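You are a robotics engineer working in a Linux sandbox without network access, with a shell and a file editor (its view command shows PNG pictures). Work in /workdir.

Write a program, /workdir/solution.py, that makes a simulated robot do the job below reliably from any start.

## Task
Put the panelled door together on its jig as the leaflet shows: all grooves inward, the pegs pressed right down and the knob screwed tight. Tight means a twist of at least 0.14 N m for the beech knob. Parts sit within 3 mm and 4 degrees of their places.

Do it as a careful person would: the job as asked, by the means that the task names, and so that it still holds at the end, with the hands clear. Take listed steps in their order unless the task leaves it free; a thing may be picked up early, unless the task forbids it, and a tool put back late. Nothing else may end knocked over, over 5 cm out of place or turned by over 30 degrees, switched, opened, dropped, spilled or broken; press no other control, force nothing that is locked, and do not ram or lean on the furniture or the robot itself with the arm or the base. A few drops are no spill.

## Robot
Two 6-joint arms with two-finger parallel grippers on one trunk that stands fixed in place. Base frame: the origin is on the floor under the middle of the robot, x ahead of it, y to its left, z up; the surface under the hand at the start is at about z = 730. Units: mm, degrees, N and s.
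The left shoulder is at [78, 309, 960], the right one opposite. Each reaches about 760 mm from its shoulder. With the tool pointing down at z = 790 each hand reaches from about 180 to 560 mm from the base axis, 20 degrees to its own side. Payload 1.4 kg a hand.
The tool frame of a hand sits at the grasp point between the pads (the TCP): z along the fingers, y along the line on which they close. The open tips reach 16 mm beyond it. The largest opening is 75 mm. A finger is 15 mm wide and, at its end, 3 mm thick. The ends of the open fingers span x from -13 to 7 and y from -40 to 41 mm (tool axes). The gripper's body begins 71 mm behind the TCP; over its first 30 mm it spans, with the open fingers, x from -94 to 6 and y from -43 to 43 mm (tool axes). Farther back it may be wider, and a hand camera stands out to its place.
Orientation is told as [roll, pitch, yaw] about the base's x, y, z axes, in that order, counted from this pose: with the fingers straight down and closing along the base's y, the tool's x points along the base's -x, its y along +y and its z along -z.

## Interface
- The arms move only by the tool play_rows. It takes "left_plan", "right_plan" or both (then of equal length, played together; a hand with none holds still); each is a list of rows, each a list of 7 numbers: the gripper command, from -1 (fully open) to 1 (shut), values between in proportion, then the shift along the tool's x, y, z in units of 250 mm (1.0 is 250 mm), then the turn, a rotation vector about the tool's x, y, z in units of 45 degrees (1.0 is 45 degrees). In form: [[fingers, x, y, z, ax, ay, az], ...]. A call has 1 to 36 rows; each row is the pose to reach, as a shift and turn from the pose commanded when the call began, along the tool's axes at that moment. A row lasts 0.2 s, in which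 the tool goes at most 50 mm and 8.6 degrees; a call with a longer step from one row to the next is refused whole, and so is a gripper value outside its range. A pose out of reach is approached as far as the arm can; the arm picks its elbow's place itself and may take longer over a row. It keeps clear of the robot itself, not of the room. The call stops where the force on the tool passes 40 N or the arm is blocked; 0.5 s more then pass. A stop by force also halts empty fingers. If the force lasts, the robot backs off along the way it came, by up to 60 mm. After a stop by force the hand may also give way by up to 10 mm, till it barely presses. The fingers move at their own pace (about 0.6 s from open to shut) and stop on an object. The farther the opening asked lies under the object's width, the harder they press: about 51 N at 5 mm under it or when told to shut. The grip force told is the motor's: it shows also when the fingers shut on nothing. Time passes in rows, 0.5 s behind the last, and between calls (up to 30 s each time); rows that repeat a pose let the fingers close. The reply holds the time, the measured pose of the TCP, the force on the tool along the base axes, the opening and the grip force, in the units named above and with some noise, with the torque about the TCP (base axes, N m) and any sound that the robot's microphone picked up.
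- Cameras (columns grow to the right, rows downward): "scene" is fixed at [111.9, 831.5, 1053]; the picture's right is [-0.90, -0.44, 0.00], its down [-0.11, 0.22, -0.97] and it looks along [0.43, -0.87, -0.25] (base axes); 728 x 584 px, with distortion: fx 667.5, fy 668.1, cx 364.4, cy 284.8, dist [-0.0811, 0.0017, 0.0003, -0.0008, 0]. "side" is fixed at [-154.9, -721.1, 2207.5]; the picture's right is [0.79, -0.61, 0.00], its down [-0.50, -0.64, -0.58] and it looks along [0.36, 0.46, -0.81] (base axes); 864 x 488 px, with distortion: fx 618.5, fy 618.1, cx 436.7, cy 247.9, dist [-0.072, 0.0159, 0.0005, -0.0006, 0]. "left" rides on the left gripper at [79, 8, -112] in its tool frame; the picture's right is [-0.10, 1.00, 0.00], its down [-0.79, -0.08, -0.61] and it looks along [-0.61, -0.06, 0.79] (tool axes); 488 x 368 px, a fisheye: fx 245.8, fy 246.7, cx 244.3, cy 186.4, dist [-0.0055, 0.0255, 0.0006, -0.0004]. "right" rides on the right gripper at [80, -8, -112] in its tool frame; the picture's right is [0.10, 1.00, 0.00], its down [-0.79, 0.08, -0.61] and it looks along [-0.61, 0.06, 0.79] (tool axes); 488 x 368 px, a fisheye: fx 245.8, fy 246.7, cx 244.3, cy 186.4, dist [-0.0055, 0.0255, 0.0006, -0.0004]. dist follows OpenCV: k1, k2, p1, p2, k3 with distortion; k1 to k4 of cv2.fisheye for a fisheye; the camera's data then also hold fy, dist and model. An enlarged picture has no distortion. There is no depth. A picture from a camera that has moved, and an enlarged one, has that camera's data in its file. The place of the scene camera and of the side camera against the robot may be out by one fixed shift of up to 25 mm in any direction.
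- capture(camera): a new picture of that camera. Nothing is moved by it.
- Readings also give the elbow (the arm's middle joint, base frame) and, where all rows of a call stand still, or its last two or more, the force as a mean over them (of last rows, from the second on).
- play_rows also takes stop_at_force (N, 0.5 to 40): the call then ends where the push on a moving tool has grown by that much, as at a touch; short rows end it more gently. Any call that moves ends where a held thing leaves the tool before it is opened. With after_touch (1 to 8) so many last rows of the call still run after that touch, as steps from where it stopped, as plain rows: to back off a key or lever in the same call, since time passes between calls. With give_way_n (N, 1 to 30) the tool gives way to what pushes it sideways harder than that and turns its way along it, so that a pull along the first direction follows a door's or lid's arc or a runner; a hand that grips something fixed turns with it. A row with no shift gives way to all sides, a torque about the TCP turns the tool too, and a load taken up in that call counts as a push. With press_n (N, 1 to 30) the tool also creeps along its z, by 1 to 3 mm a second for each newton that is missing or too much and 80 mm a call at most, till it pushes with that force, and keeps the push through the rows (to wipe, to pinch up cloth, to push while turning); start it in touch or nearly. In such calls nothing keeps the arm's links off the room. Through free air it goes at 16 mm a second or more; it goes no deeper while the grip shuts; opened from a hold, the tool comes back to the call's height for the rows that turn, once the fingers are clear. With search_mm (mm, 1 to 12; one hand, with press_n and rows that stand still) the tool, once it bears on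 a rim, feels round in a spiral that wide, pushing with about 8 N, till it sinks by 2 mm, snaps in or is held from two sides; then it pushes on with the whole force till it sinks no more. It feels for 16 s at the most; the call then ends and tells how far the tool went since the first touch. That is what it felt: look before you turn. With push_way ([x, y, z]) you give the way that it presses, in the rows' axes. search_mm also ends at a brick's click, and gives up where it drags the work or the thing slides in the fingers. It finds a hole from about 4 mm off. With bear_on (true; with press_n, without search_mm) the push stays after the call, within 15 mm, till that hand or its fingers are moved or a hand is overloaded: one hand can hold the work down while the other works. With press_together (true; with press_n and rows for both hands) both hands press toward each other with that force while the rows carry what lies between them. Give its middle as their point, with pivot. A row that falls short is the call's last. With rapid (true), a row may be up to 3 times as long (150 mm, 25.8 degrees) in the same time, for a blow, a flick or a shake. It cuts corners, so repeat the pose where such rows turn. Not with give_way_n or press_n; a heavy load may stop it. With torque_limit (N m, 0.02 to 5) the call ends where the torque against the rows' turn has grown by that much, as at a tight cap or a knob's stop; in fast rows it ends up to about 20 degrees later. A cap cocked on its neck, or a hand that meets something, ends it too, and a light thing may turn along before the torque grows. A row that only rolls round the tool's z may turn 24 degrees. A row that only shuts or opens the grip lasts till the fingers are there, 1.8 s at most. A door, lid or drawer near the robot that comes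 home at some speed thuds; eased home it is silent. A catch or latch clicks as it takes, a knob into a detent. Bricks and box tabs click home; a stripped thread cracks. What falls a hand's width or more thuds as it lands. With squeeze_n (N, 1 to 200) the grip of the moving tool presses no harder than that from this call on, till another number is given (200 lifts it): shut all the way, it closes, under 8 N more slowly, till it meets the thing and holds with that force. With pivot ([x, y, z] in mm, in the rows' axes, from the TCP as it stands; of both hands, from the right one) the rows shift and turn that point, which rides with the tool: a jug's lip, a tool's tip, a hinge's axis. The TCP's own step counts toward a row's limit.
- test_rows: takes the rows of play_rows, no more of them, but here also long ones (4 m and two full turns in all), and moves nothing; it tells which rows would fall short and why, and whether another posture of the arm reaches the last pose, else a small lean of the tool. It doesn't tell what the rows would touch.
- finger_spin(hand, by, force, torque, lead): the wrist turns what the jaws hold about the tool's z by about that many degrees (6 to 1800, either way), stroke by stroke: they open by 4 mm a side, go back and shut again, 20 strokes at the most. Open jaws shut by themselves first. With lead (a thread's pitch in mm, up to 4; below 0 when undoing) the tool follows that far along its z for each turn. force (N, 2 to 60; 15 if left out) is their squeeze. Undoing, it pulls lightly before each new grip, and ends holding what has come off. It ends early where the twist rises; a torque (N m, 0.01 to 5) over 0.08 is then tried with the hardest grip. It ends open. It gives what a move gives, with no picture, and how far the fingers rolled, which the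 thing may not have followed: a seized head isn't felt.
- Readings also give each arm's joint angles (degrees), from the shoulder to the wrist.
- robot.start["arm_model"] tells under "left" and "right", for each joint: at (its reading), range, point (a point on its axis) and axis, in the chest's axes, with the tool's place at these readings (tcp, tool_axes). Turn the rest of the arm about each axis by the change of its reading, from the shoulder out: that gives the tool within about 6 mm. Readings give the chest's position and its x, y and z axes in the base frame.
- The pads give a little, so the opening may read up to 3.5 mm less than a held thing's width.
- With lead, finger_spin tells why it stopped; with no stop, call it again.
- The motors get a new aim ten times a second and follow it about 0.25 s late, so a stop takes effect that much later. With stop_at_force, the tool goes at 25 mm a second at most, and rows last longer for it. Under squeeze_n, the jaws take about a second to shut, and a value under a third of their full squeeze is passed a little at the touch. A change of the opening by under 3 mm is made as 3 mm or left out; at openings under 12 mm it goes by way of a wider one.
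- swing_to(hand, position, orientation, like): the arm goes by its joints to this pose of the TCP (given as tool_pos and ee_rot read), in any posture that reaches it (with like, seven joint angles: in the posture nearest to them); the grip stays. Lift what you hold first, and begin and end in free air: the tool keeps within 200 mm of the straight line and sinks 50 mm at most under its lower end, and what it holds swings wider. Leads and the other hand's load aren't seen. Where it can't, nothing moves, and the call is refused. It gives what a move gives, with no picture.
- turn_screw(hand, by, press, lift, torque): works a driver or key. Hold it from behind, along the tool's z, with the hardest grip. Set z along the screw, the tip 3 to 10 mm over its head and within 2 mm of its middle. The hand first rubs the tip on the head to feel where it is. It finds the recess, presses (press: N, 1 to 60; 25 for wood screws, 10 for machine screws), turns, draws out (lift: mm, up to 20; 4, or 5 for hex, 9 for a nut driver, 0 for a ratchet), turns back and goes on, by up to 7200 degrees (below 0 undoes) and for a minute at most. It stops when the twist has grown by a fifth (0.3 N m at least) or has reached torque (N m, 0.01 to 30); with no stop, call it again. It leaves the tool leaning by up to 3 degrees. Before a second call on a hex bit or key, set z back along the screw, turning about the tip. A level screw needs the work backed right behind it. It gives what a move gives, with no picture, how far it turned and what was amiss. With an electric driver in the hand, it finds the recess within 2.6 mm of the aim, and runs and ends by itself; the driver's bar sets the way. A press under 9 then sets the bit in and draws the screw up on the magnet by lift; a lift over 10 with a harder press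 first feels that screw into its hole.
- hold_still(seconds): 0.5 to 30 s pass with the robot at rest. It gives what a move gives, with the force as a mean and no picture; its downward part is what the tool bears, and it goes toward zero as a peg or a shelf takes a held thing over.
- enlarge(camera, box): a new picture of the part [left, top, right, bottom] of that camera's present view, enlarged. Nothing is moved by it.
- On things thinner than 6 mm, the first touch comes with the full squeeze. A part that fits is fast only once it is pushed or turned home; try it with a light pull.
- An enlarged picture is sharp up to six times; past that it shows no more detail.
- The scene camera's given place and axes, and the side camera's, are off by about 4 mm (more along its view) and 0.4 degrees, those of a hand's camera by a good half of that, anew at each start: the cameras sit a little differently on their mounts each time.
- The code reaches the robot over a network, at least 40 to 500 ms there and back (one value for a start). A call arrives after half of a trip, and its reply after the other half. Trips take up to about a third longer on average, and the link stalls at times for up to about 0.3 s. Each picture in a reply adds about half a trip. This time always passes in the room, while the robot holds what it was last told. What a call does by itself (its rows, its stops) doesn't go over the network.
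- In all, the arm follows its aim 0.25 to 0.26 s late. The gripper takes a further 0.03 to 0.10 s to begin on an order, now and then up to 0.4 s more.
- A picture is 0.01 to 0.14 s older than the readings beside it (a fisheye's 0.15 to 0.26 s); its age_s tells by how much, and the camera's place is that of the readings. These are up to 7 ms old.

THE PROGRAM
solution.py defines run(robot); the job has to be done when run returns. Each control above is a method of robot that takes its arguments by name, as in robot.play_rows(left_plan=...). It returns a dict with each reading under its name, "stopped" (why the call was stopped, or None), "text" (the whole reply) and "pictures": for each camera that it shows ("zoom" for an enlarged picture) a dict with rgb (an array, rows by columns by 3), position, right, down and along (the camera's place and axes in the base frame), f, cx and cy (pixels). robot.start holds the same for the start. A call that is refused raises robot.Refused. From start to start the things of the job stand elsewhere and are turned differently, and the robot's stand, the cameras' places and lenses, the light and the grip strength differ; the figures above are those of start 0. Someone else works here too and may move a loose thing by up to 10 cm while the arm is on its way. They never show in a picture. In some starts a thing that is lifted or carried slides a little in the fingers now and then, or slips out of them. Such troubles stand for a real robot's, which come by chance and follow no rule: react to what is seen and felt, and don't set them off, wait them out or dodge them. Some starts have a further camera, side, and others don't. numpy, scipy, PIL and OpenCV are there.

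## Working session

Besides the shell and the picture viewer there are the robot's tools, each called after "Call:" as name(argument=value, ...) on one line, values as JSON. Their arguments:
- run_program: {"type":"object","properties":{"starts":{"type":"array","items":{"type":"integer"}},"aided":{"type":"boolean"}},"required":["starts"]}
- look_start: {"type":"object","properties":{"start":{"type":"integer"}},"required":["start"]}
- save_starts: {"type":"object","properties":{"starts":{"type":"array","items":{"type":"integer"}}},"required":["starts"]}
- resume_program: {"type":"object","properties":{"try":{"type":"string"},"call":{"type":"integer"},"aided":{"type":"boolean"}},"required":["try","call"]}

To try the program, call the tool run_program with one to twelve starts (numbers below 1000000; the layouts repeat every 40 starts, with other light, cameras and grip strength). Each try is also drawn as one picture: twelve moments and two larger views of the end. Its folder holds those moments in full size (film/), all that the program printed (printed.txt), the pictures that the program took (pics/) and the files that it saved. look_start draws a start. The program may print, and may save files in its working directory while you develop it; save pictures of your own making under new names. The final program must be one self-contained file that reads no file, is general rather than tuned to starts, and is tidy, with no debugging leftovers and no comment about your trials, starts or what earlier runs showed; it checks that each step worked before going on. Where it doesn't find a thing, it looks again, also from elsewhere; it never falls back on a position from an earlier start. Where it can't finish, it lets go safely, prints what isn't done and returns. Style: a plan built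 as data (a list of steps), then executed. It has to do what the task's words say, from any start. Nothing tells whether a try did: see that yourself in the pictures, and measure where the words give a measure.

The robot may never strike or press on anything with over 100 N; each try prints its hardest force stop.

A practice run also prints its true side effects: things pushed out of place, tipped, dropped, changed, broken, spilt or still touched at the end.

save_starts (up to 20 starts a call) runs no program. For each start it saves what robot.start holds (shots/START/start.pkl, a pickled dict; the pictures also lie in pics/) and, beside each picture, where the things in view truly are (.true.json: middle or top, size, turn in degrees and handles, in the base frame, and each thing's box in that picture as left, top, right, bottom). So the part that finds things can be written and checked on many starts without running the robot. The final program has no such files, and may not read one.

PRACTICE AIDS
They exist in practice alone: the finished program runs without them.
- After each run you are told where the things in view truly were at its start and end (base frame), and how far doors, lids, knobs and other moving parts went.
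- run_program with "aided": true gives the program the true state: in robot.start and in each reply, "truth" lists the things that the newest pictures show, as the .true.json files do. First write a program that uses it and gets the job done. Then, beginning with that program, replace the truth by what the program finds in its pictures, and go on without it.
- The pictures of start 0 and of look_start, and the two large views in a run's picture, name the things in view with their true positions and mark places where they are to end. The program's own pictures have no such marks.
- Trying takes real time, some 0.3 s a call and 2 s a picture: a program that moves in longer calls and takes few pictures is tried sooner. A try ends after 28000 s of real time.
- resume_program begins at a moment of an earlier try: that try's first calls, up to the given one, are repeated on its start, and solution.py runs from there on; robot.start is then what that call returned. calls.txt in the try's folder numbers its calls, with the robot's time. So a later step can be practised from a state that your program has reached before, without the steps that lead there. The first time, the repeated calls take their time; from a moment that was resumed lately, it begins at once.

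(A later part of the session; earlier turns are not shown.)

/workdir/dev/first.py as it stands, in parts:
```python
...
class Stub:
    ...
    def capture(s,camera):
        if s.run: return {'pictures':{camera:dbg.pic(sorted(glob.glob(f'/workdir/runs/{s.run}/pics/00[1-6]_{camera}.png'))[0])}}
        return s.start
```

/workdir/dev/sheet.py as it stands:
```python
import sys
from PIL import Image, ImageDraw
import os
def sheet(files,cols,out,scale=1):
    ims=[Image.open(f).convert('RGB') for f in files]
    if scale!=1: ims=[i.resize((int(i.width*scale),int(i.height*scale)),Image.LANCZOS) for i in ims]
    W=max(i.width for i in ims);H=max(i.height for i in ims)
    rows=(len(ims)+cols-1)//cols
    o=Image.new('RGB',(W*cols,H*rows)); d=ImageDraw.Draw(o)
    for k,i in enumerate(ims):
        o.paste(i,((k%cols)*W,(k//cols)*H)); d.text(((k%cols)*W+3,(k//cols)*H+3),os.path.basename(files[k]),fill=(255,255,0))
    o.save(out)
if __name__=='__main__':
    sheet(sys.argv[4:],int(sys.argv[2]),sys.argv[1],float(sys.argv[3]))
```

```bash
cd /workdir; cat dev/src/5_arm.py
```

```text
# ------------------------------------------------------------------ moving an arm

# The joints stick by about this many degrees. A fading shake of that size lets them settle on their aim.
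STICTION = np.array([0.3, 0.72, -0.6, 0.6, 0.66, 0.52])
SETTLING_BIAS = np.array([-0.05, 0.02, 0.15, -0.05, -0.06, -0.08])
STIFFNESS = np.array([80, 80, 80, 11, 11, 11]) * 1000 * RAD    # N mm per degree
PARKED = (270, 420, 1000)


class Trouble(Exception):
    """A step did not go as planned."""


class Stopped(Trouble):
    """The robot ended a move early."""


def hand_points(gap):
    """Points on the fingers, the gripper's body and the camera, in the tool frame, with a radius each."""
    points = []
    for sign in (-1, 1):
        sections = finger_corners(gap, sign)
        for a, b in zip(sections, sections[1:]):
            for corners in np.linspace(a, b, 2, endpoint=False):
                count = 2 + int((corners[2, 0] - corners[0, 0]) / 14)
                points += [np.linspace(corners[k], corners[k + 2], count) for k in (0, 1)]
    fingers = np.concatenate(points)
    body = np.array(list(itertools.product((-94, -60, -26, 8), (-45, 0, 45), (-60, -100))))
    balls = np.array([(79, 0, -118, 28), (45, 0, -118, 12), (-44, 0, -130, 32), (-44, 0, -180, 38), (-44, 0, -240, 45)])
    return np.r_[fingers, body, balls[:, :3]], np.r_[np.zeros(len(fingers)), np.full(len(body), 3), balls[:, 3]]


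def rows_between(A, B, mm, degrees):
    return max(1, math.ceil(max(np.linalg.norm(A[:3, 3] - B[:3, 3]) / mm, np.linalg.norm(turn_of(inv(A) @ B)) / degrees)))


class Arm(ArmModel):
    """One arm: its moves, its looks and what it may bump into."""

    def __init__(self, robot, world, name):
        start = robot.start
        tool = from_reading(start[name + "_tool_pos"], start[name + "_ee_rot"])
        super().__init__(world, 1 if name == "left" else -1, tool, View(start["pictures"][name]).given)
        self.robot, self.name = robot, name
        self.command, self.grip, self.load, self.reply, self.views = None, -1.0, None, start, []
        self.idle, self.grasp, self.other = False, None, None
        self.lag = {"home": 1.8, "aside": -1.0}    # by how much a pushed part stays behind the fingertips' readings

    # -- what is possible

    def reach(self, T, margin=2.0):
        """Joint readings for T if the arm can comfortably get there, else None."""
        q = self.joints_for(T)
        if q is not None and q[2] > 31 and (q > JOINT_LIMITS[:, 0] + margin).all() and (q < JOINT_LIMITS[:, 1] - margin).all():
            return q
        return None

    def stretch(self, T):
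        """A cost for how near the arm comes to its limits at T; inf beyond them."""
        q = self.reach(T)
        if q is None:
            return math.inf
        margin = np.minimum(q - JOINT_LIMITS[:, 0], JOINT_LIMITS[:, 1] - q).min()
        return (max(0, 75 - q[2]) / 20) ** 2 + max(0, 10 - margin) / 4 + (q[4] / 90 - 1) ** 2 + (q[5] / 150) ** 2 + 0.5 * self.idle

    def room(self, points, radii, things):
        """The least distance of these balls from the pedestal, the leaflet and the things, given as (shape, pose)."""
        x, y, z = points.T
        leaflet = np.maximum(0.89 * (196 + 0.51 * z - x), np.maximum(np.abs(y) - 400, z - 260))
        least = min((leaflet - radii).min(), (distances(SHAPES["pedestal"], self.world.base.T, points) - radii).min() - 4)
        low = z - radii < 60
        for shape, T in things:
            if low.any() and np.linalg.norm(points[low] - T[:3, 3], axis=1).min() < shape.length + shape.width:
                least = min(least, (distances(shape, T, points[low]) - radii[low]).min())
        return least

    def allowance(self, q, gap):
        """How far the hand is, by its readings, from where the robot holds it off its own pedestal and shoulder."""
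        T = forward(self.side, q)
        if T[0, 3] > 330:
            return math.inf
        points, radii = hand_points(gap)
        camera = np.linalg.norm(apply(T, (79, 0, -118))[:2] - self.shoulder[:2, 3])
        return min(camera - 88, (distances(SHAPES["pedestal"], np.eye(4), apply(T, points)) - radii).min() - 3)

    def clearance(self, T, gap, things):
        (points, radii), q = hand_points(gap), self.joints_for(T)
        points = apply(T, points)
        return -math.inf if q is None or (points[:, 2] - 0.65 * radii).min() < 0.5 else min(self.room(points, radii, things), self.allowance(q, gap))

    def hidden(self, T, point):
        """Whether, with the tool at T, the pedestal stands between the camera and this point's surroundings."""
        eye = apply(T, self.mount.T[:3, 3])
        return cast([self.world.base], eye, unit(point + ring(25, 0, 4) - eye))[2].max() >= 0

    def obstacles(self, *but):
        return self.world.solids(self.world.board, *but)

    def carried_points(self):
        points, radii = hand_points(self.gap)
        if self.load is not None:
            points = np.r_[points, apply(self.load.T, self.load.shape.edges[::2])]
        return points, np.pad(radii, (0, len(points) - len(radii)))

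    # -- the robot's calls

    def note(self, reply):
        self.reply, self.gap = reply, reply[self.name + "_finger_gap"]
        self.world.heard += str(reply.get("heard", ""))
        self.set_reading(from_reading(reply[self.name + "_tool_pos"], reply[self.name + "_ee_rot"]))

    def play(self, joints, **options):
        """Run through these joint positions, a row each."""
        weight = np.array([0, 0, 0 if self.load is None else self.load.shape.weight])
        aims = [forward(self.side, q + self.give(q, weight)) for q in joints]
        while aims:
            if self.command is None:
                self.resume()
            poses = [self.command]
            while aims and len(poses) + rows_between(poses[-1], aims[0], 45, 8) <= 37:
                poses += blend(poses[-1], aims[0], rows_between(poses[-1], aims.pop(0), 45, 8))
            self.command = poses[-1]
            self.send([(D[:3, 3], turn_of(D)) for D in inv(poses[0]) @ poses[1:]], **options)

    def send(self, steps, **options):
        """Play rows. Where they are stopped or fall short, the arms' aims are no longer known."""
        rows = [[self.grip, *(np.divide(shift, 250).tolist()), *(np.divide(turn, 45).tolist())] for shift, turn in steps]
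        since = self.load and self.load.pose()
        self.note(self.robot.play_rows(**{self.name + "_plan": rows}, **options))
        stopped = self.reply["stopped"]
        if stopped or "out of reach" in self.reply["text"]:
            self.command = self.other.command = None
        if stopped and self.load is not None:
            self.note(self.robot.play_rows(**{self.name + "_plan": [[self.grip] + [0.0] * 6] * 5}))
        if self.load is not None and self.gap < self.grasp.width - 5:
            thing, self.load = self.load, None
            self.world.let_fall(thing, since)
            raise Trouble(f"the {thing.kind} slipped out of the fingers")
        if stopped:
            raise Stopped(f"the {self.name} arm was {stopped}")

    def resume(self):
        """Make the arm's aim known again, by aiming at where it stands."""
        self.command = forward(self.side, self.q)
        place, angles = to_reading(self.command)
        with contextlib.suppress(self.robot.Refused):
            self.note(self.robot.swing_to(hand=self.name, position=place, orientation=angles, like=self.reply[self.name + "_joint angles"]))

    def twist(self):
        """The torque about the vertical that the hand feels, in N m."""
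        return self.reply[self.name + "_moment"][2]

    def set_gap(self, gap, **options):
        self.grip = float(np.clip(1 - gap / 37.5, -1, 1))
        self.send([(np.zeros(3), np.zeros(3))] * 2, **options)

    # -- moves in the board's frame

    def line(self, A, B, mm):
        return [self.nearest(T) for T in blend(A, B, rows_between(A, B, mm, mm / 2.5))]

    def inward(self, T):
        return unit((self.world.base.T @ self.shoulder)[:2, 3] - T[:2, 3])

    def nearest(self, T):
        """Joint readings for T, drawn in a little if the arm would be stretched straight there."""
        for back in range(12):
            q = self.joints_for(moved(T, *(back * self.inward(T))))
            if q is not None and q[2] > 19:
                return q
        raise Trouble(f"the {self.name} arm can't reach that far")

    def give(self, q, force):
        """How far beyond q the joints must aim for the fingertips to push with this force."""
        T, points, axes = chain(self.side, q)
        return (np.cross(apply(T, (0, 0, 10)) - points, force @ self.stand()[:3, :3]) * axes).sum(1) / STIFFNESS

    def aim(self, T, force=(0, 0, 0)):
        q = self.nearest(T)
        return q + self.give(q, np.asarray(force, float))

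    def holding(self, T):
        """The tool's pose that puts the load at T."""
        return T @ inv(self.load.T)

    def shaken(self, q, rows=10, size=2.4):
        return [q - SETTLING_BIAS + STICTION * a * (-1) ** k for k, a in enumerate(np.linspace(size, 0.7, rows))] + [q - SETTLING_BIAS]

    def trembling(self, joints, size=1.2):
        return [q - SETTLING_BIAS + STICTION * size * (-1) ** k for k, q in enumerate(joints)] + [joints[-1] - SETTLING_BIAS]

    def follow(self, joints, **options):
        """Run along these joint positions, each joint's aim leading it by what its friction takes."""
        steps = np.diff([self.q, *joints], axis=0)
        aims = [q - SETTLING_BIAS + 0.7 * np.abs(STICTION) * np.tanh(step / 0.1) for q, step in zip(joints, steps)]
        self.play(aims + [aims[-1], joints[-1] - SETTLING_BIAS], **options)

    def slide(self, T, mm=6.0):
        """Go straight to T, so many mm a row."""
        self.follow(self.line(self.pose(), T, mm))

    def tap(self, high, low):
        """Go up to high, and come down to low with every joint moving one way only, so that it lands alike each time."""
        q0, q1, band = self.nearest(high), self.nearest(low), np.abs(STICTION)
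        way = np.where(q1 - q0 > band / 2, 1, -1)
        run_up = q0 - way * band * 2.2 * (np.abs(q1 - q0) < 2.5 * band)
        self.play([run_up] * 3 + [q0 + (q1 - q0) * s + 0.8 * way * band - SETTLING_BIAS for s in (0, 0.25, 0.5, 0.7, 0.87, 1)])

    def press(self, T, forces, aside=0.0):
        """Press down at T, ever harder till something snaps, and ease off again."""
        force = 0
        for force in itertools.takewhile(lambda _: "snap" not in self.world.heard, forces):
            self.play(self.trembling([self.aim(T, (aside, 0, -force))] * 5))
            if self.pose()[2, 3] < T[2, 3] - 6 - force / 5:
                break
        self.play(self.trembling([self.aim(T, (0, 0, -force * share)) for share in (0.6, 0.3, 0, 0)]))

    def settle(self, T, tolerance=1.0, tries=3, lead=()):
        """Come to rest at T. Gives the error that is left, in mm."""
        q, trim = self.nearest(T), np.zeros(6)
        for _ in range(tries):
            self.play([*lead, *self.shaken(q + trim)])
            error = np.linalg.norm(self.pose()[:3, 3] - T[:3, 3])
            if error < tolerance:
                break
            trim, lead = (trim + 0.7 * (q - self.q)).clip(-1, 1), ()
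        return error

    def raised(self, T, height, points):
        """T lifted till the lowest of these points is that high, and shifted if it must be: into reach, or clear of the pedestal."""
        up = moved(T, z=height - apply(T, points)[:, 2].min())
        if up[2, 3] <= T[2, 3] and self.joints_for(T) is not None:
            return T
        way = self.inward(T) if self.reach(up, 0) is None else self.world.base.T[:2, 0]
        for shift in range(0, 80, 4):
            U = moved(up, *(shift * way))
            if self.reach(U, 0) is not None:
                spare = [self.allowance(q, self.gap) for q in self.line(T, U, 12)]
                if (spare > np.minimum(8, spare[0] + 2 * np.arange(len(spare)) - 4)).all():
                    return U
        return None

    def route(self, T):
        """Joint positions that lead to T: straight up, across by the joints as low as is clear, straight down."""
        here, (points, radii), things = self.pose(), self.carried_points(), self.obstacles()
        best = None
        for height in (16, 34, 50, 75, 110, 150):
            start, end = self.raised(here, height, points), self.raised(T, height, points)
            if start is None or end is None:
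                continue
            q0, q1 = self.joints_for(start), self.joints_for(end)
            count = max(rows_between(start, end, 22, 6), math.ceil(np.abs(q1 - q0).max() / 7))
            across = [q0 + (q1 - q0) * (0.5 - 0.5 * math.cos(s)) for s in np.linspace(0, math.pi, math.ceil(1.25 * count) + 1)]
            placed = [apply(self.pose_at(q), points) for q in across]
            least = [min(self.room(p, radii, things), (p[:, 2] - 0.65 * radii).min(), self.allowance(q, self.gap) + 8) for p, q in zip(placed, across)]
            spare = min(np.subtract(least, np.minimum(11, np.linspace(least[0], least[-1], len(least)) + 3 * (height > 40))))
            spare = min(spare, min(least) - (11 if height < 40 else 0))
            if best is None or spare > best[0]:
                best = spare, self.line(here, start, 10) + across[1:] + self.line(end, T, 8)
            if spare > -3.5 * (height > 40):
                return best[1]
        if best is None or best[0] < -8:
            raise Trouble(f"the {self.name} arm finds no clear way")
        return best[1]

    def travel(self, T):
        self.follow(self.route(T))

    def park(self):
        T = self.world.base.T @ moved(TOOL_DOWN, PARKED[0], PARKED[1] * self.side, PARKED[2])
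        if np.linalg.norm(self.pose()[:3, 3] - T[:3, 3]) > 50:
            self.travel(T)

    # -- looking

    def shoot(self, details=()):
        """A picture of the hand's camera, and enlarged ones around these points."""
        wide = View(self.robot.capture(camera=self.name)["pictures"][self.name])
        views = [wide]
        for point in details:
            px = wide.project(apply(inv(self.camera()), [point]))[0]
            corner = (px - 100).clip(0, wide.size - 200).round().astype(int).tolist()
            reply = self.robot.enlarge(camera=self.name, box=corner + [c + 200 for c in corner])
            views.append(View(reply["pictures"]["zoom"]))
        return views

    def look(self, *details):
        self.views = self.shoot(details)
        return self.world.take_in(self, self.views)

    def viewpoint(self, point, distance, yaws, best_pitch=5):
        """The best tool pose from which the camera sees this point clear of the fingers, with its cost."""
        options = []
        for (rank, yaw), pitch, lean in itertools.product(enumerate(yaws), (10, 0, -12, -25), (0, -15, 15)):
            T = flat(0, 0, yaw) @ pose(turn=(0, pitch, 0)) @ pose(turn=(lean, 0, 0)) @ TOOL_DOWN
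            T[:3, 3] = point - apply(T, self.mount.T[:3, 3] + distance * unit(np.array([-0.25, 0, 1])))
            q = self.reach(T, 6)
            if q is not None and q[2] > 40 and self.clearance(T, 75, self.obstacles()) > 15:
                options.append((rank + abs(pitch - best_pitch) / 8 + abs(lean) / 6 + abs(q[0] - 15) / 25 + 20 * self.hidden(T, point), T))
        return min(options, key=lambda option: option[0], default=(math.inf, None))
```

```bash
cd /workdir; grep -n "def " dev/src/7_job.py; sed -n '/def set_in/,/def screw/p' dev/src/7_job.py
```

```text
17:def tipped(T, lean, ahead=21.6):
23:def offset(thing, spot=(0, 0)):
29:def looks_for(thing):
38:def misplaced(thing):
43:    def __init__(self, robot):
52:    def use(self, arm):
61:    def inspect(self, point, distance, yaws=(0, 90, -90), pitch=5):
69:    def find_jig(self):
87:    def search(self):
101:    def search_turned(self, thing):
114:    def pick(self, grasp):
146:    def push(self, thing, point, way):
182:    def check_load(self, grasp, *details):
203:    def check_swivel(self, grasp):
213:    def bring(self, grasp, T):
228:    def release(self, grasp, room=20.0):
239:    def put_down(self, grasp, T):
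246:    def take(self, thing, stations):
271:    def lay_aside(self, grasp):
277:    def set_right(self, thing):
297:    def clear_way(self):
308:    def stir(self, mm):
314:    def feed(self, grasp, start, end, beyond):
326:        def aim(x, lead, y=0.0, yaw=0.0):
346:    def withdraw(self, grasp, start):
358:    def nudge(self, thing, short, aside, spot=(0, 0)):
365:    def line_up_rails(self, tolerance):
374:    def choose(self, kind, goal, stations):
382:    def way_in(self, thing, entry, let_go, rails):
395:    def slide_in(self, kind, goal, entry, let_go, tolerance=2.5):
429:    def part(self, kind):
432:    def set_in(self, thing, stile, spot, mouth, depth):
438:        def seat(z, yaw=0.0):
443:        def tool(z):
446:        def tap(aside, high, low):
474:    def press_peg(self, stile, hole):
487:    def sink_peg(self, peg, stile, spot):
513:    def press_top(self, peg):
532:    def set_knob(self):
545:    def on_knob(self, grasp, yaw):
549:    def grip_knob(self, grasp, yaw, force, tolerance):
561:    def turn_knob(self, grasp, yaws, lean=0, **options):
566:    def screw_knob(self):
598:    def square_door(self):
613:    def survey(self):
623:    def check_door(self):
628:    def attempt(self, name, step, arguments):
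642:    def free_hands(self):
651:    def finish(self):
    def set_in(self, thing, stile, spot, mouth, depth):
        """Take a peg or the knob and tap it down on its seat, a spot on a stile, till it drops in by about that depth.

        A touch beside the seat tells its height in the fingers, and each landing corrects the next aim.
        Gives the grasp, and the tool's pose as a function of the load's height.
        """
        def seat(z, yaw=0.0):
            return flat(*apply(stile.T, (*spot, 0))[:2], yaw, z)

        trim, top = np.zeros(3), stile.shape.holes[0][2]

        def tool(z):
            return arm.holding(seat(z, yaw_of(over)))

        def tap(aside, high, low):
            arm.tap(*(moved(tool(z), *(aside + trim)) for z in (high, low)))
            miss = seat(0)[:2, 3] + aside[:2] - thing.pose()[:2, 3]
            trim[:2] = (trim[:2] + 0.6 * miss).clip(-4, 4)
            return thing.pose()[2, 3]

        self.set_right(thing)
        for k, pattern in enumerate(TAPS):
            grasp, (over, _) = self.take(thing, [seat(mouth + 14), seat(mouth - depth)])
            arm, level = grasp.arm, mouth
            beside = np.array([0, -np.sign(spot[0]) * (12 + 0.6 * grasp.width), 0])
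            arm.travel(moved(tool(mouth + 14), *beside))
            self.stir(0.5)
            self.check_load(grasp)
            tap(beside, top + 12, top - 8)
            self.world.blur(thing.index, (0.3, 0, 1.5, 0, 0, 0))
            self.world.rests_at(thing, top - 0.5)
            self.check_load(grasp, seat(top)[:3, 3] + beside / 2)
            if k and thing.kind == "peg":
                self.check_swivel(grasp)
            arm.slide(moved(arm.pose(), z=mouth + 10 - top))
            for aside in pattern if arm.clearance(tool(mouth - depth), grasp.width, arm.obstacles()) > 0 else ():
                height = tap(aside, mouth + 12, mouth - depth)
                if height < min(level - 1.8, mouth - 2.8):
                    return grasp, tool
                level = height
        raise Trouble(f"the {thing.kind} does not find its seat")

    def press_peg(self, stile, hole):
        stile = self.part(stile)
        spot = stile.shape.holes[hole][:2]
        seat = flat(*apply(stile.T, (*spot, 0))[:2])
        peg = self.choose("peg", seat, [moved(seat, z=z) for z in (34, 14)])
        if not peg.fixed:
            self.sink_peg(peg, stile, spot)
        for _ in range(3):
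            if "snap" not in self.world.heard:
                self.press_top(peg)
        if "snap" not in self.world.heard or peg.T[2, 3] > PEG_HOME + 6:
            raise Trouble("the peg is not right down")

    def sink_peg(self, peg, stile, spot):
        """Work a peg down through the stile and the tenon, and press it as hard as the grip holds."""
        grasp, tool = self.set_in(peg, stile, spot, 20, 7)
        arm = grasp.arm
        closing = stile.kind == "knob stile"    # a push toward the fence keeps that stile's joints closed
        self.world.heard = ""
        for push, radius in ((4, 0), (10, 3), (16, 6), (24, 6)):
            heights = np.linspace(peg.pose()[2, 3] - 2, PEG_HOME - 1 - push / 4, 12)
            path = ring(radius, 0, 12, closing * push) * np.minimum(np.arange(1, 13) / 3, 1)[:, None]
            arm.follow([arm.aim(moved(tool(z), *p)) for z, p in zip(heights, path)])
            if not PEG_HOME + 6 < peg.pose()[2, 3] < 16:
                break
        if peg.pose()[2, 3] > PEG_HOME + 6:
            raise Trouble("the peg does not go down")
        arm.press(tool(peg.pose()[2, 3]), (5, 9, 13), closing)
        arm.set_gap(grasp.gap, squeeze_n=200)
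        arm.load = None
        self.world.put(peg, flat(*apply(stile.T, (*spot, 0))[:2], 0, PEG_HOME), (0.2, 0.2, 3, 0, 0, 0))
        peg.fixed = True
        arm.slide(moved(arm.pose(), z=grasp.rise + 3), 4)
        self.stir(0.7)
        fit = arm.look(apply(peg.T, (0, 0, 30)))[peg]
        if fit.count > 10 and fit.share < 0.15 and "snap" not in self.world.heard:
            peg.fixed, peg.lost, peg.trail = False, True, [peg.T]
            raise Trouble("the peg is not in its hole")

    def press_top(self, peg):
        """Press on the top of a peg with shut fingertips."""
        _, arm, T = plan_press(self.arms, peg)
        self.use(arm).set_gap(0, squeeze_n=200)
        was, trim = peg.T, np.zeros(3)
        if np.linalg.norm(arm.pose()[:3, 3] - T[:3, 3]) > 35 or np.linalg.norm(turn_of(inv(arm.pose()) @ T)) > 12:
            arm.travel(moved(T, z=16))
            arm.look(apply(peg.T, (0, 0, 30)))
            T = moved(T, *(peg.T - was)[:2, 3])
        for _ in range(5):
            arm.tap(moved(T, *trim[:2], 10), moved(T, *trim[:2], -6))
            miss = T[:3, 3] - arm.pose()[:3, 3]
            if np.linalg.norm(miss[:2]) < 1.5 and miss[2] < 4:
                break
            trim += 0.6 * miss
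        arm.press(arm.pose(), PRESSES)
        arm.slide(moved(T, z=14), 4)
        arm.look(apply(peg.T, (0, 0, 30)))

    def set_knob(self):
        stile, knob = self.part("knob stile"), self.part("knob")
        grasp, tool = self.set_in(knob, stile, (STUD, 0), 32, 9)
        arm = grasp.arm
        arm.play(arm.shaken(arm.aim(tool(25), (0, 0, -3))))
        if knob.pose()[2, 3] > 28:
            raise Trouble("the knob does not go on its stud")
        arm.play(arm.shaken(arm.aim(tool(26)), 4, 1.2))
        arm.set_gap(grasp.gap)
        arm.load, knob.fixed = None, True
        self.world.put(knob, flat(*apply(stile.T, (STUD, 0, 0))[:2], 0, 24), (0.2, 0.2, 0, 0, 0, 0))
        arm.slide(moved(arm.pose(), z=grasp.rise), 4)

    def on_knob(self, grasp, yaw):
        """The tool's pose around the knob on its stud."""
        return grasp.tool(flat(*apply(self.part("knob stile").T, (STUD, 0, 0))[:2], yaw, grasp.thing.T[2, 3]))

    def grip_knob(self, grasp, yaw, force, tolerance):
        """Look, come round the knob with open fingers, and shut them."""
        arm = grasp.arm
        self.stir(0.7)
        arm.look()
        T = self.on_knob(grasp, yaw)
        if np.abs(arm.pose() - T)[:3, 3].max() > tolerance:
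            arm.settle(T, tolerance, lead=arm.line(arm.pose(), moved(T, z=1), 6))
        arm.set_gap(0, squeeze_n=force)
        if abs(arm.gap - grasp.width + 1) > 3:
            raise Trouble("the knob is not on its stud")

    def turn_knob(self, grasp, yaws, lean=0, **options):
        """Turn the gripped knob through these yaws, leaning it so many N toward the fence and keeping its stile square."""
        x, y = np.clip(-0.6 * offset(self.part("knob stile")), -1.5, 1.5)
        grasp.arm.follow([grasp.arm.aim(self.on_knob(grasp, yaw), (x + lean, y, -1.5)) for yaw in yaws], **options)

    def screw_knob(self):
```

```bash
cd /workdir; ls runs/070_start387/pics | grep png | sed -n 130,200p | tr '\n' ' '; ls runs/070_start387/film; cat dev/harness.py
```

```text
430_right.png 434_left.png 440_left.png 443_left.png 449_left.png 452_left.png 460_left.png 463_left.png 472_left.png 475_left.png 484_left.png 487_left.png 494_left.png 497_left.png 501_left.png 503_left.png 505_left.png 508_left.png 510_left.png 512_left.png 514_left.png 519_left.png 523_left.png 528_left.png 530_left.png 532_left.png 533_zoom.png 543_left.png 544_zoom.png 554_left.png 555_zoom.png 558_left.png 565_left.png 567_left.png 570_left.png 576_right.png 578_right.png 580_right.png 582_right.png 585_left.png 587_left.png 591_right.png 593_right.png 595_right.png 597_right.png 600_left.png 602_left.png 604_left.png 606_left.png 608_left.png 611_left.png 614_right.png 616_right.png 618_right.png 620_right.png 623_left.png 625_left.png 629_right.png 631_right.png 633_right.png 635_right.png 638_left.png 640_left.png 642_left.png 644_left.png 646_left.png 648_left.png 652_right.png 654_right.png 656_right.png 658_right.png 00_0s.png
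01_80s.png
02_123s.png
03_216s.png
04_350s.png
05_495s.png
06_770s.png
07_997s.png
08_1230s.png
09_1523s.png
10_1791s.png
11_2112s.png
"""Development wrapper: logs calls, saves overlays and snapshots for resume_program."""
import os,sys,time,pickle,copy
os.environ.setdefault('OMP_NUM_THREADS','1')
import numpy as np
import core,dbg
from core import *
np.set_printoptions(precision=2,suppress=True,linewidth=200)
class Tap:
    def __init__(s,robot): s.r=robot;s.start=robot.start;s.Refused=robot.Refused;s.n=0;s.t=0;s.log=[];s.truth=robot.start.get('truth')
    def __getattr__(s,k):
        f=getattr(s.r,k)
        def g(**kw):
            s.n+=1;r=f(**kw);s.t=r.get('time',s.t)
            if r.get('truth'): s.truth=r['truth']
            s.log.append((s.n,k,kw,{a:b for a,b in r.items() if a!='pictures'}))
            if 'out of reach' in r.get('text',''): note('  !!',[l for l in r['text'].split('\n') if 'out of reach' in l][0][:170])
            if r.get('stopped') or r.get('heard'): (note if r.get('heard')=='snap' or 'torque_limit' in kw else say)('  !!',k,str(r.get('stopped')).split('; the comm')[0],r.get('heard'))
            return r
        return g
TAP=None
def say(*a): print(f'[{TAP.n} {TAP.t:.0f}s]',*a,flush=True)
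def ab(k): return ''.join(w[0] for w in k.split())
def fmt(T): return '(%.1f %.1f %.1f|%.1f %.1f %.1f)'%(*T[:3,3],*turn_of(T@flat(0,0,-yaw_of(T)))[:2],yaw_of(T))
def dump(job,name):
    objs=[job]+job.arms;keep=[o.robot for o in objs];rep=[(a.reply,getattr(a,'views',None)) for a in job.arms];ed=job.world.__dict__.pop('edges',None)
    for o in objs: o.robot=None
    for a in job.arms: a.reply={k:v for k,v in a.reply.items() if k!='pictures'};a.views=None
    pickle.dump(job,open(name,'wb'))
    for o,k in zip(objs,keep): o.robot=k
    for a,(r,v) in zip(job.arms,rep): a.reply,a.views=r,v
    job.world.edges=ed
def snap(job,tag=''):
    dump(job,f'snap_{TAP.n}.pkl');note('SNAP',tag)
def load(path,robot=None):
    job=pickle.load(open(path,'rb'))
    for o in [job]+job.arms: o.robot=robot
    for t in job.world.things: vars(t).pop('shape',None)
    job.world.base.shape=SHAPES["pedestal's cover"]
    class R: start=pickle.load(open('/workdir/shots/0/start.pkl','rb'))
    fresh=Job(R)
    for o,f in zip([job,job.world]+job.arms+job.world.things,[fresh,fresh.world]+fresh.arms+[fresh.world.jig]*30):
        for k,v in vars(f).items(): vars(o).setdefault(k,v)
    if job.worker not in job.arms: job.worker=job.arms[0]
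    job.arms[1].other,job.arms[0].other=job.arms
    for t in job.world.things:
        if t is not job.world.jig and hasattr(t,'misses'): t.misses=t.misses.copy()
    return job
VERBOSE=0;OVERLAY=True;LINES=[]
def note(*a):
    LINES.append(f'[{TAP.n} {TAP.t:.0f}s] '+' '.join(map(str,a)))
    if VERBOSE: print(LINES[-1],flush=True)
def say(*a):
    LINES.append(f'[{TAP.n} {TAP.t:.0f}s] '+' '.join(map(str,a)));print(LINES[-1][:130],flush=True)
_ne=core.World.normal_equations
def ne(W,arm,edges,scale): W.edges=edges;return _ne(W,arm,edges,scale)
core.World.normal_equations=ne
_take=core.World.take_in
def take_in(W,arm,views):
    T0=arm.pose();f=_take(W,arm,views);D=arm.pose()[:3,3]-T0[:3,3]
    if TAP is None: return f
    bad=' '.join(f'{ab(k.kind)}:{v.count}/{v.share:.2f}/{v.worst:.1f}' for k,v in f.items() if (v.count>15 and (v.share<.8 or v.worst<.6) or k is arm.load or k is FOCUS[0]) and k.kind!='board')
    t=arm.load or FOCUS[0]
    note(' look',arm.name[0],fmt(arm.pose()@TOOL_DOWN),'corr',D.round(1),bad,(('L' if arm.load else 'F')+fmt(t.pose())) if t else '',np.array(arm.reply[arm.name+'_ft_force']),arm.gap)
    if OVERLAY: dbg.save(dbg.overlay(W,arm,views,1.3),f'look_{TAP.n:04d}.jpg')
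    return f
core.World.take_in=take_in
FOCUS=[None]
def trace(name,show):
    f=getattr(core.Job,name)
    def g(self,*a,**k):
        note('>',name,show(*a,**k));r=f(self,*a,**k)
        if isinstance(r,bool): note('<',name,r)
        return r
    setattr(core.Job,name,g)
def _g(g,*a,**k): FOCUS[0]=g.thing;return f'{g.thing.kind} {g.arm.name} off{g.offset:.0f} tilt{g.tilt}'
for n in ('pick','put_down','feed','release'): trace(n,_g)
_tap=core.Arm.tap
def _tp(a,hi,lo):
    _tap(a,hi,lo);L=a.load.T if a.load else np.eye(4);note('  tap aim',(lo@L)[:3,3].round(1),'got',(a.pose()@L)[:3,3].round(1),a.reply[a.name+'_ft_force'])
core.Arm.tap=_tp
def _p(t,point,way): FOCUS[0]=t;return f'{t.kind} at{np.round(point,1)} by{np.round(way,1)}'
trace('push',_p)
_att=core.Job.attempt
def attempt(job,name,step,args):
    k=[p[0] for p in PLAN].index(name);dump(job,f'snap_{TAP.n}.pkl');n0=TAP.n;t0=TAP.t
    note('=====',k,name)
    _att(job,name,step,args)
    note('DONE',k,name,f'(from {n0})',fmt(FOCUS[0].pose()) if FOCUS[0] else '');SUM.append(f'{k}@{n0}');flush()
core.Job.attempt=attempt
SUM=[]
core.print=lambda *a: say(*a)
def steps(robot,run=None,n=0,first=0,last=99,tries=None):
    """Run PLAN[first:last], from the start or from a snapshot."""
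    r=tap(robot,n)
    if tries: core.TRIES=tries
    try:
        job=load(f'/workdir/runs/{run}/snap_{n}.pkl',r) if run else Job(r)
        for p in PLAN[first:last]: job.attempt(*p)
        snap(job)
        if last>=len(PLAN): job.finish()
    except (Trouble,robot.Refused) as e: say('TROUBLE',e);snap(job);job.finish()
    finally: finish()
def flush():
    pickle.dump(TAP.log,open('log.pkl','wb'));open('trace.txt','w').write('\n'.join(LINES)+'\n')
def tap(robot,n=0):
    global TAP
    TAP=Tap(robot);TAP.n=n;return TAP
T0=time.time()
def finish():
    print('real %.0f s'%(time.time()-T0),' '.join(SUM));flush()
def things(job):
    for t in job.world.things[2:]: print('  ',t.kind,'LOST' if t.lost else fmt(t.pose()))
```

```bash
cd /workdir; P=runs/070_start387/pics; python3 dev/sheet.py /tmp/s387.png 4 0.9 $P/519_left.png $P/523_left.png $P/528_left.png $P/530_left.png $P/532_left.png $P/533_zoom.png $P/543_left.png $P/544_zoom.png $P/554_left.png $P/555_zoom.png $P/558_left.png $P/565_left.png $P/567_left.png $P/570_left.png; sed -n 114,146p dev/src/7_job.py; sed -n 182,276p dev/src/7_job.py; sed -n 1,60p dev/src/7_job.py
```

```text
    def pick(self, grasp):
        """Take a thing with this grasp and lift it clear. Tells whether it is in the hand."""
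        arm, thing, world = self.use(grasp.arm), grasp.thing, self.world
        _, planned, gap = grasp.pick_cost(thing.T, arm.obstacles(thing))
        turn, back = inv(thing.T) @ planned, grasp.rise * planned[:3, 2]
        arm.set_gap(gap)
        arm.travel(moved(grasp.tool(planned), *back))
        fit = arm.look()[thing]
        if thing.shape.period == 360 and not thing.lost:
            world.check_ends(thing, arm.views)
        if fit.poor and not thing.lost:
            thing.lost, thing.trail = True, [thing.T]
            thing.misses.append((arm, grasp.tilt))
        if thing.lost or np.abs(thing.T @ turn - planned)[:2].dot((40, 40, 0, 1)).max() > 8:
            return False
        tool = grasp.tool(thing.T @ turn)
        arm.settle(tool, 1.2, lead=arm.line(arm.pose(), moved(tool, *(0.1 * back)), 6))
        arm.set_gap(0, squeeze_n=grasp.squeeze)
        if not -4.5 < arm.gap - grasp.width < 2:
            arm.set_gap(gap)
            arm.slide(moved(tool, *back))
            world.disturb(thing, 5)
            thing.misses.append((arm, grasp.tilt))
            return False
        world.attach(thing, arm, turn)
        off, across = inv(grasp.hold @ thing.T), grasp.hold[:3, 1]    # the pads centre the thing and square it
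        off = pose(off[:3, 3] - across * (off[:3, 3] @ across), across * (turn_of(off) @ across))
        thing.T, arm.load, arm.grasp = inv(off @ grasp.hold), thing, grasp
        world.blur(thing.index, (0.4, 0.4, 0.3, 0.6, 0.6, 0.5))
        arm.slide(moved(tool, *back))
        return True

    def push(self, thing, point, way):
    def check_load(self, grasp, *details):
        """Look how the thing sits in the fingers. If it doesn't fit well as it was, search wider, and from a slip in each way."""
        arm, load, world = grasp.arm, grasp.thing, self.world
        arm.views = arm.shoot(details)
        before, held = world.save(), load.T
        results = [(0, before)]
        slips = [(1.5, size * grasp.slip[:, way]) for way in (0, 4, 5, 2) for size in (3.5, -3.5)]
        for spread, slip in [(spread, np.zeros(6)) for spread in (1, 4, 8)] + slips:
            load.shift(slip)
            world.blur(load.index, grasp.slip * spread)
            fit, D = world.take_in(arm, arm.views)[load], inv(held) @ load.T
            if spread == 1 and (fit.share > 0.85 and fit.worst > 0.5 or fit.count < 25):
                return
            if fit.share > 0.45 and (spread == 1 or fit.hits > 18):
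                far = np.linalg.norm(np.linalg.solve(grasp.slip, np.r_[D[:3, 3], turn_of(D)]))
                results.append((spread / 100 + far / 100 - max(fit.share, 0.6) - fit.worst / 10, world.save()))
            world.restore(before)
            if fit.share > 0.9 and fit.worst > 0.7:
                break
        world.restore(cheapest(results)[1])

    def check_swivel(self, grasp):
        """A peg that doesn't show where it should has swivelled between the pads: try it at all angles."""
        peg, held, trials = grasp.thing, grasp.thing.T, []
        if self.world.agreement(grasp.arm.views, peg).share < 0.6:
            for angle, slid in itertools.product(range(-40, 41, 4), (-2, 0, 2)):
                peg.T = pose(PAD, (0, angle, 0)) @ pose(-PAD) @ moved(held, z=slid)
                trials.append((abs(angle) / 10 - self.world.agreement(grasp.arm.views, peg).score, peg.T))
            peg.T = cheapest(trials + [(-10, held)])[1]
            grasp.hold = inv(peg.T)

    def bring(self, grasp, T):
        """Carry the load over T, clear of the parts around it, and lower it till it is almost down. Tells whether it got there."""
        arm, load, high, low = grasp.arm, grasp.thing, moved(T, z=15), moved(T, z=2)
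        arm.travel(arm.holding(high))
        for _ in range(3):
            self.check_load(grasp)
            if np.linalg.norm((load.pose() - high)[:2, 3]) > 2:
                arm.settle(arm.holding(high), tries=1)
            arm.settle(arm.holding(low), tries=1)
            self.check_load(grasp)
            if np.linalg.norm((load.pose() - low)[:3, 3]) < 4.5:
                return True
            arm.slide(moved(arm.pose(), z=13))
        return False

    def release(self, grasp, room=20.0):
        """Let go of the load, which lies on something, draw the hand up and look at it."""
        arm, thing = grasp.arm, grasp.thing
        arm.play([arm.q - SETTLING_BIAS] * 2)
        T = thing.pose()
        arm.set_gap(min(75, grasp.width + room), squeeze_n=200)
        arm.load = None
        self.world.found_at(thing, flat(*T[:2, 3], yaw_of(T)) if T[2, 3] < 7 else resting(thing.shape, T, self.world.solids()))
        arm.slide(moved(arm.pose(), z=grasp.rise), 4)
        return arm.look()[thing]

    def put_down(self, grasp, T):
        arm = grasp.arm
        T = (grasp.strain([T], arm.obstacles(), grasp.gap)[1] or [T])[0]
        self.bring(grasp, T)
        arm.play(arm.shaken(arm.aim(arm.holding(T), (0, 0, -2))))
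        self.release(grasp)

    def take(self, thing, stations):
        """Get the thing into a hand that can bring it through the stations. Gives the grasp, and the stations turned to suit."""
        kind = thing.kind
        for _ in range(8):
            if thing.hand is not None:
                grasp = thing.hand.grasp
                cost, turned = grasp.work_cost(stations, grasp.arm.obstacles())
                if cost < math.inf:
                    return grasp, turned
                self.lay_aside(grasp)
            if thing.lost:
                self.search()
            if thing.kind != kind:
                raise Trouble(f"the {kind} does not lie as it did")
            cost, grasp, via = plan_grasp(self.arms, thing, stations)
            if cost == math.inf:
                way = plan_shove(self.arms, thing) if ease_of_taking(self.arms, thing, thing.T) > 15 else None
                if way is None or not self.push(thing, thing.T[:2, 3], way):
                    raise Trouble(f"no hand can take the {thing.kind} to its place")
            elif self.pick(grasp):
                self.check_load(grasp)
                if via is not None:
                    self.put_down(grasp, via)
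        raise Trouble(f"the {thing.kind} could not be taken")

    def lay_aside(self, grasp):
        """Lay the load down at a free place, or else on what is under it."""
        thing, things = grasp.thing, grasp.arm.obstacles()
        places = (T for limit in (6, 20) for T in spare_places(self.arms, thing) if grasp.strain([T], things, grasp.gap)[0] < limit)
        self.put_down(grasp, next(places, resting(thing.shape, thing.pose(), self.world.solids())))


# ------------------------------------------------------------------ the job

KIT = ["knob stile", "middle rail", "end rail", "end rail", "long muntin", "short muntin",
       "long panel", "long panel", "short panel", "short panel", "knob"]
SPIN_GRIP, LIGHT_GRIP = 15, 6
SEATED, TIGHT = 0.08, 0.24    # N m on the knob; tight is the 0.14 that is asked for, and a margin for the reading
# Ever stronger efforts to slide a part that sticks: how far the aim leads it, and by how many mm and degrees it is wagged.
WAGS = [(10, 0, 0), (12, 2, 0.5), (14, 3, 1.5), (16, 4, 2), (18, 5, 3), (22, 6, 3)]
# Where a peg or the knob is tapped down, around the seat as it was seen, till it drops in.
TAPS = 2 * [np.zeros((4, 3)), ring(1.2, 0, 6), ring(2.3, 0, 8)]
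# Rounds of looks for lost parts: the spots' x and y, the camera's distance, and the hand's yaws by preference.
SEARCH = [((0,), (305, 100, -100, -305), 325, (90, -90, 0)), ((-100, 100), (330, 110, -110, -330), 290, (0, 45, -45))]
TRIES = 8


def tipped(T, lean, ahead=21.6):
    """A panel's pose T, tipped forward on its leading edge: so the hand that holds it leans away from the robot."""
    edge = pose((T[0, 3] + ahead, 0, 0))
    return edge @ pose(turn=(0, lean, 0)) @ inv(edge) @ T


def offset(thing, spot=(0, 0)):
    """How far a part's middle, or its spot so far from that along the board's axes, is from where it belongs."""
    turn = wrap(yaw_of(thing.T) - yaw_of(thing.goal), 180) * RAD
    return thing.T[:2, 3] - thing.goal[:2, 3] + (-spot[1] * turn, spot[0] * turn)


def looks_for(thing):
    """Where to look for a lost thing, the likeliest spots first: spot, the camera's distance and the hand's yaws."""
    last = thing.T[:2, 3]
    looks = [(last, 260, (90, -90, 0)), (last, 260, (0, 45, -45))] if thing.trail else []
    for xs, ys, distance, yaws in SEARCH:
        looks += [(spot, distance, yaws) for spot in sorted(itertools.product(xs, ys), key=lambda spot: math.dist(spot, last))]
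    return looks


def misplaced(thing):
    return np.linalg.norm(offset(thing)) > 3 or abs(wrap(yaw_of(thing.T) - yaw_of(thing.goal), thing.shape.period)) > 4


class Job:
    def __init__(self, robot):
        self.robot, self.world = robot, World()
        self.arms = [Arm(robot, self.world, name) for name in ("left", "right")]
        self.worker, (self.arms[1].other, self.arms[0].other) = self.arms[0], self.arms
        hinge = self.world.add_thing("hinge stile", flat(69, 0, 90), 1)
        hinge.goal, hinge.fixed = hinge.T, True
        for kind in KIT:
            self.world.add_thing(kind, flat(0, 300), 0).lost = True

    def use(self, arm):
        """Give this arm the board for itself."""
        for other in self.arms:
            other.idle = other is not arm
            if other.idle:
                other.park()
        self.worker = arm
        return arm
```

View /tmp/s387.png

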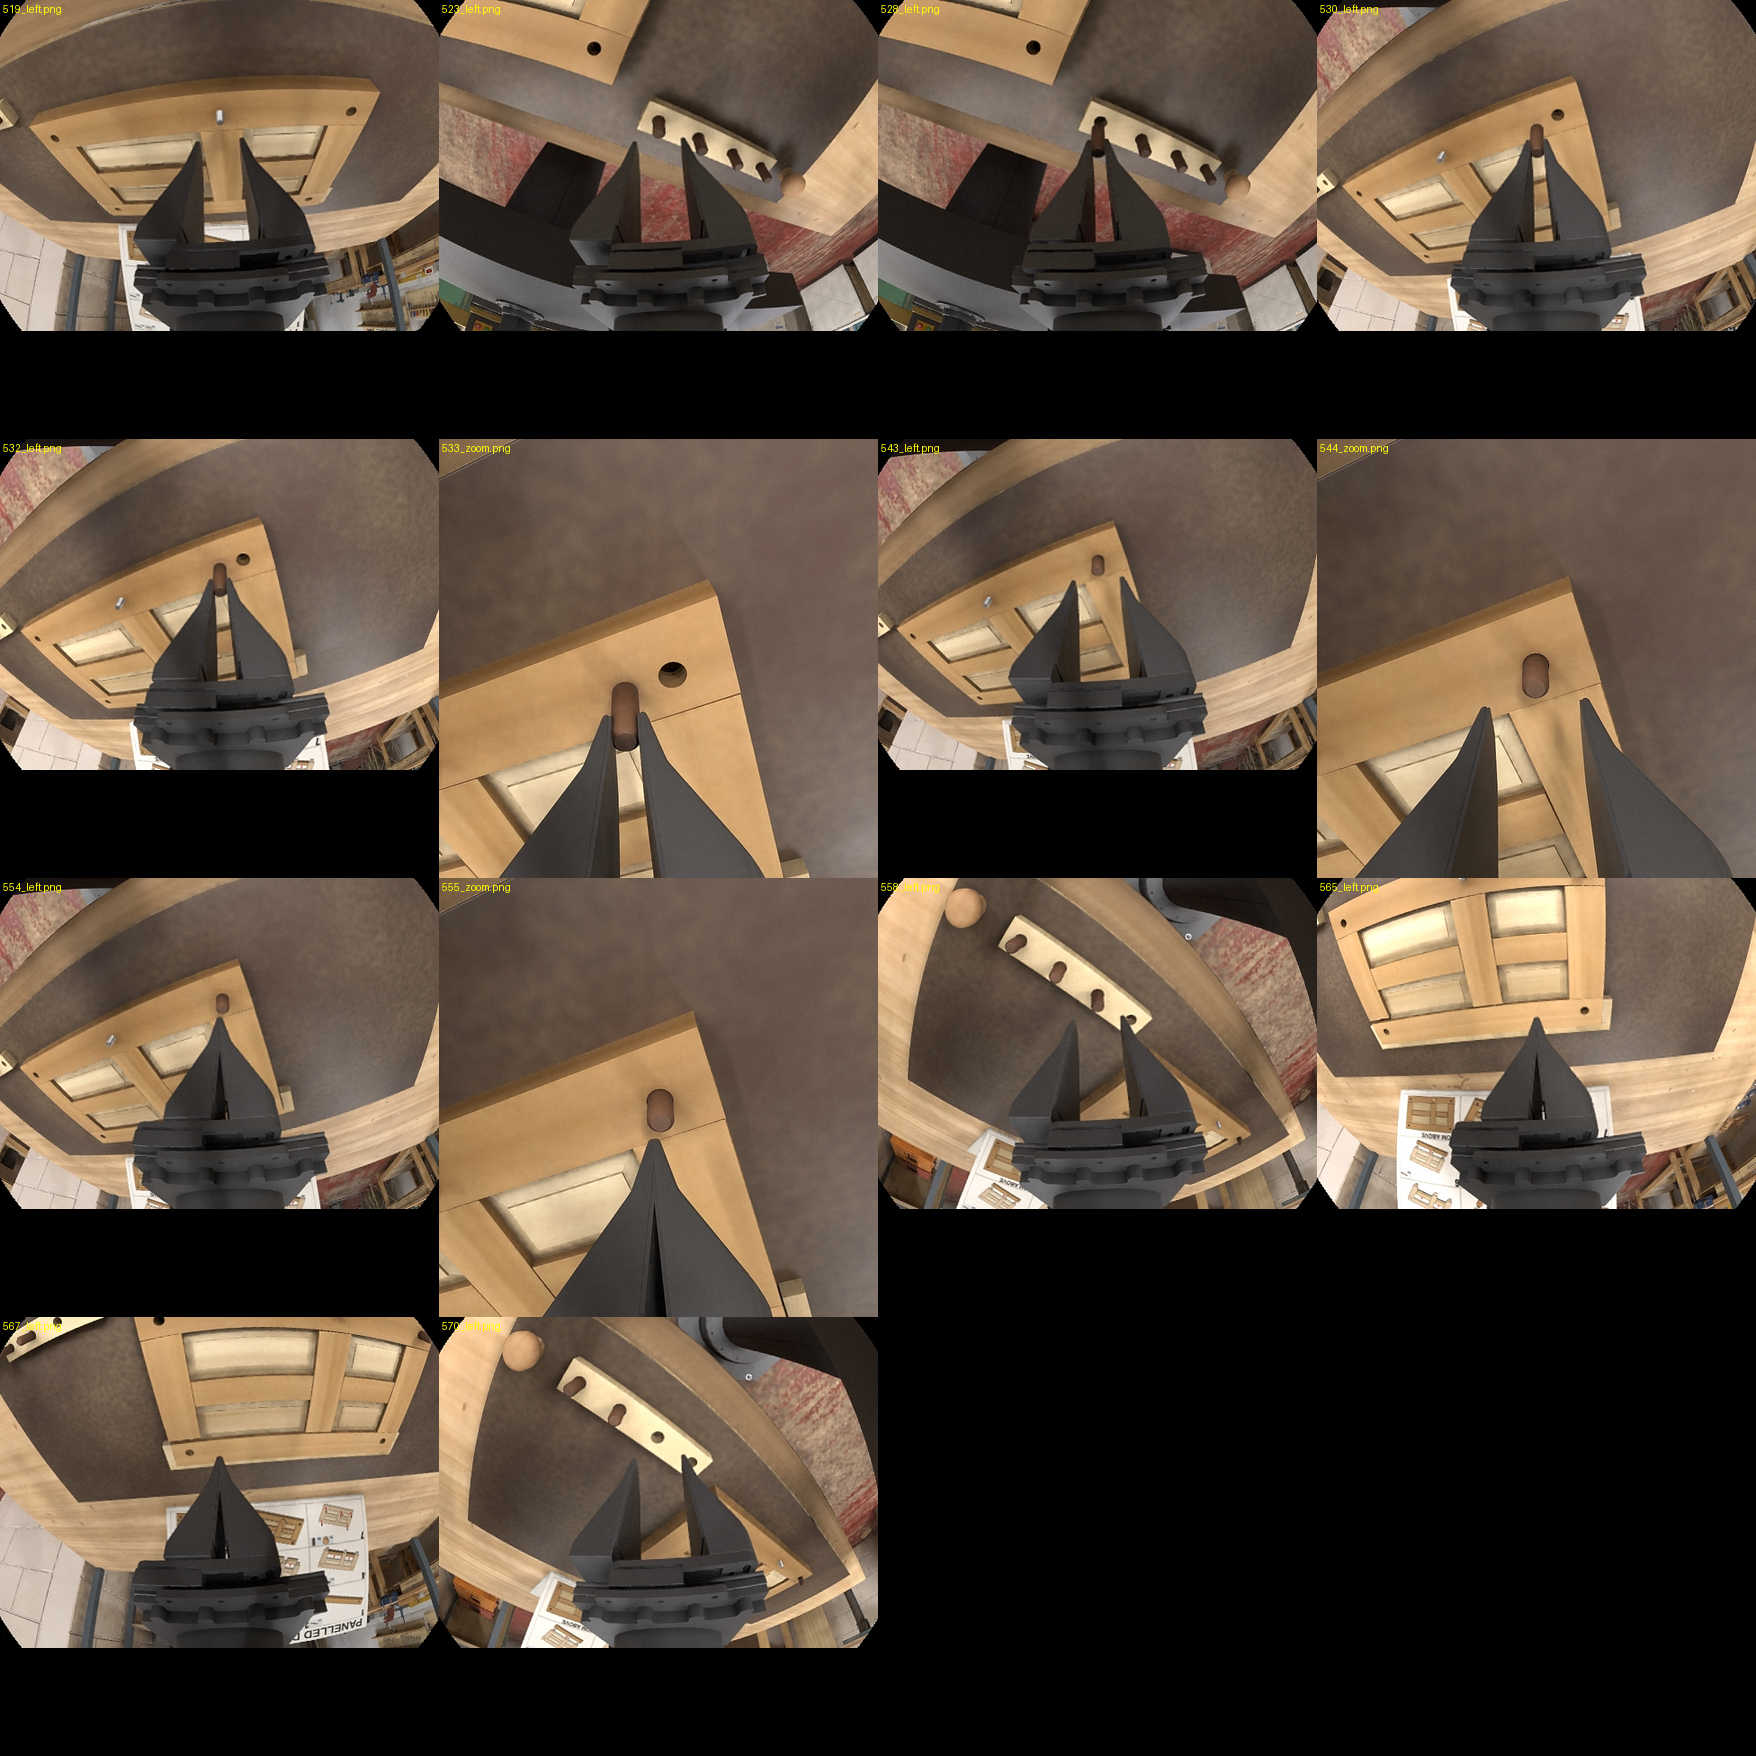

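```bash
cd /workdir; cat > solution.py <<'E'
import numpy as np
def show(tag,r):
    print(tag,r.get('time'),r['left_tool_pos'],r['left_ee_rot'],r['left_ft_force'],r['left_finger_gap'],r['left_gripper_force'],r.get('stopped'),r.get('heard'))
def run(robot):
    show('start',robot.start)
    r=robot.capture(camera='left');show('cap',r)
    for t in r.get('truth') or []:
        if 'peg' in str(t.get('name')) or 'rack' in str(t.get('name')): print(t)
    robot.enlarge(camera='left',box=[150,80,350,280])
    robot.capture(camera='scene')
    r=robot.play_rows(left_plan=[[1,0,0,0,0,0,0]]*2,squeeze_n=200);show('shut',r);print(r['text'][:600])
    r=robot.capture(camera='left')
    robot.enlarge(camera='left',box=[150,80,350,280])
E
```

```text
(no output)
```

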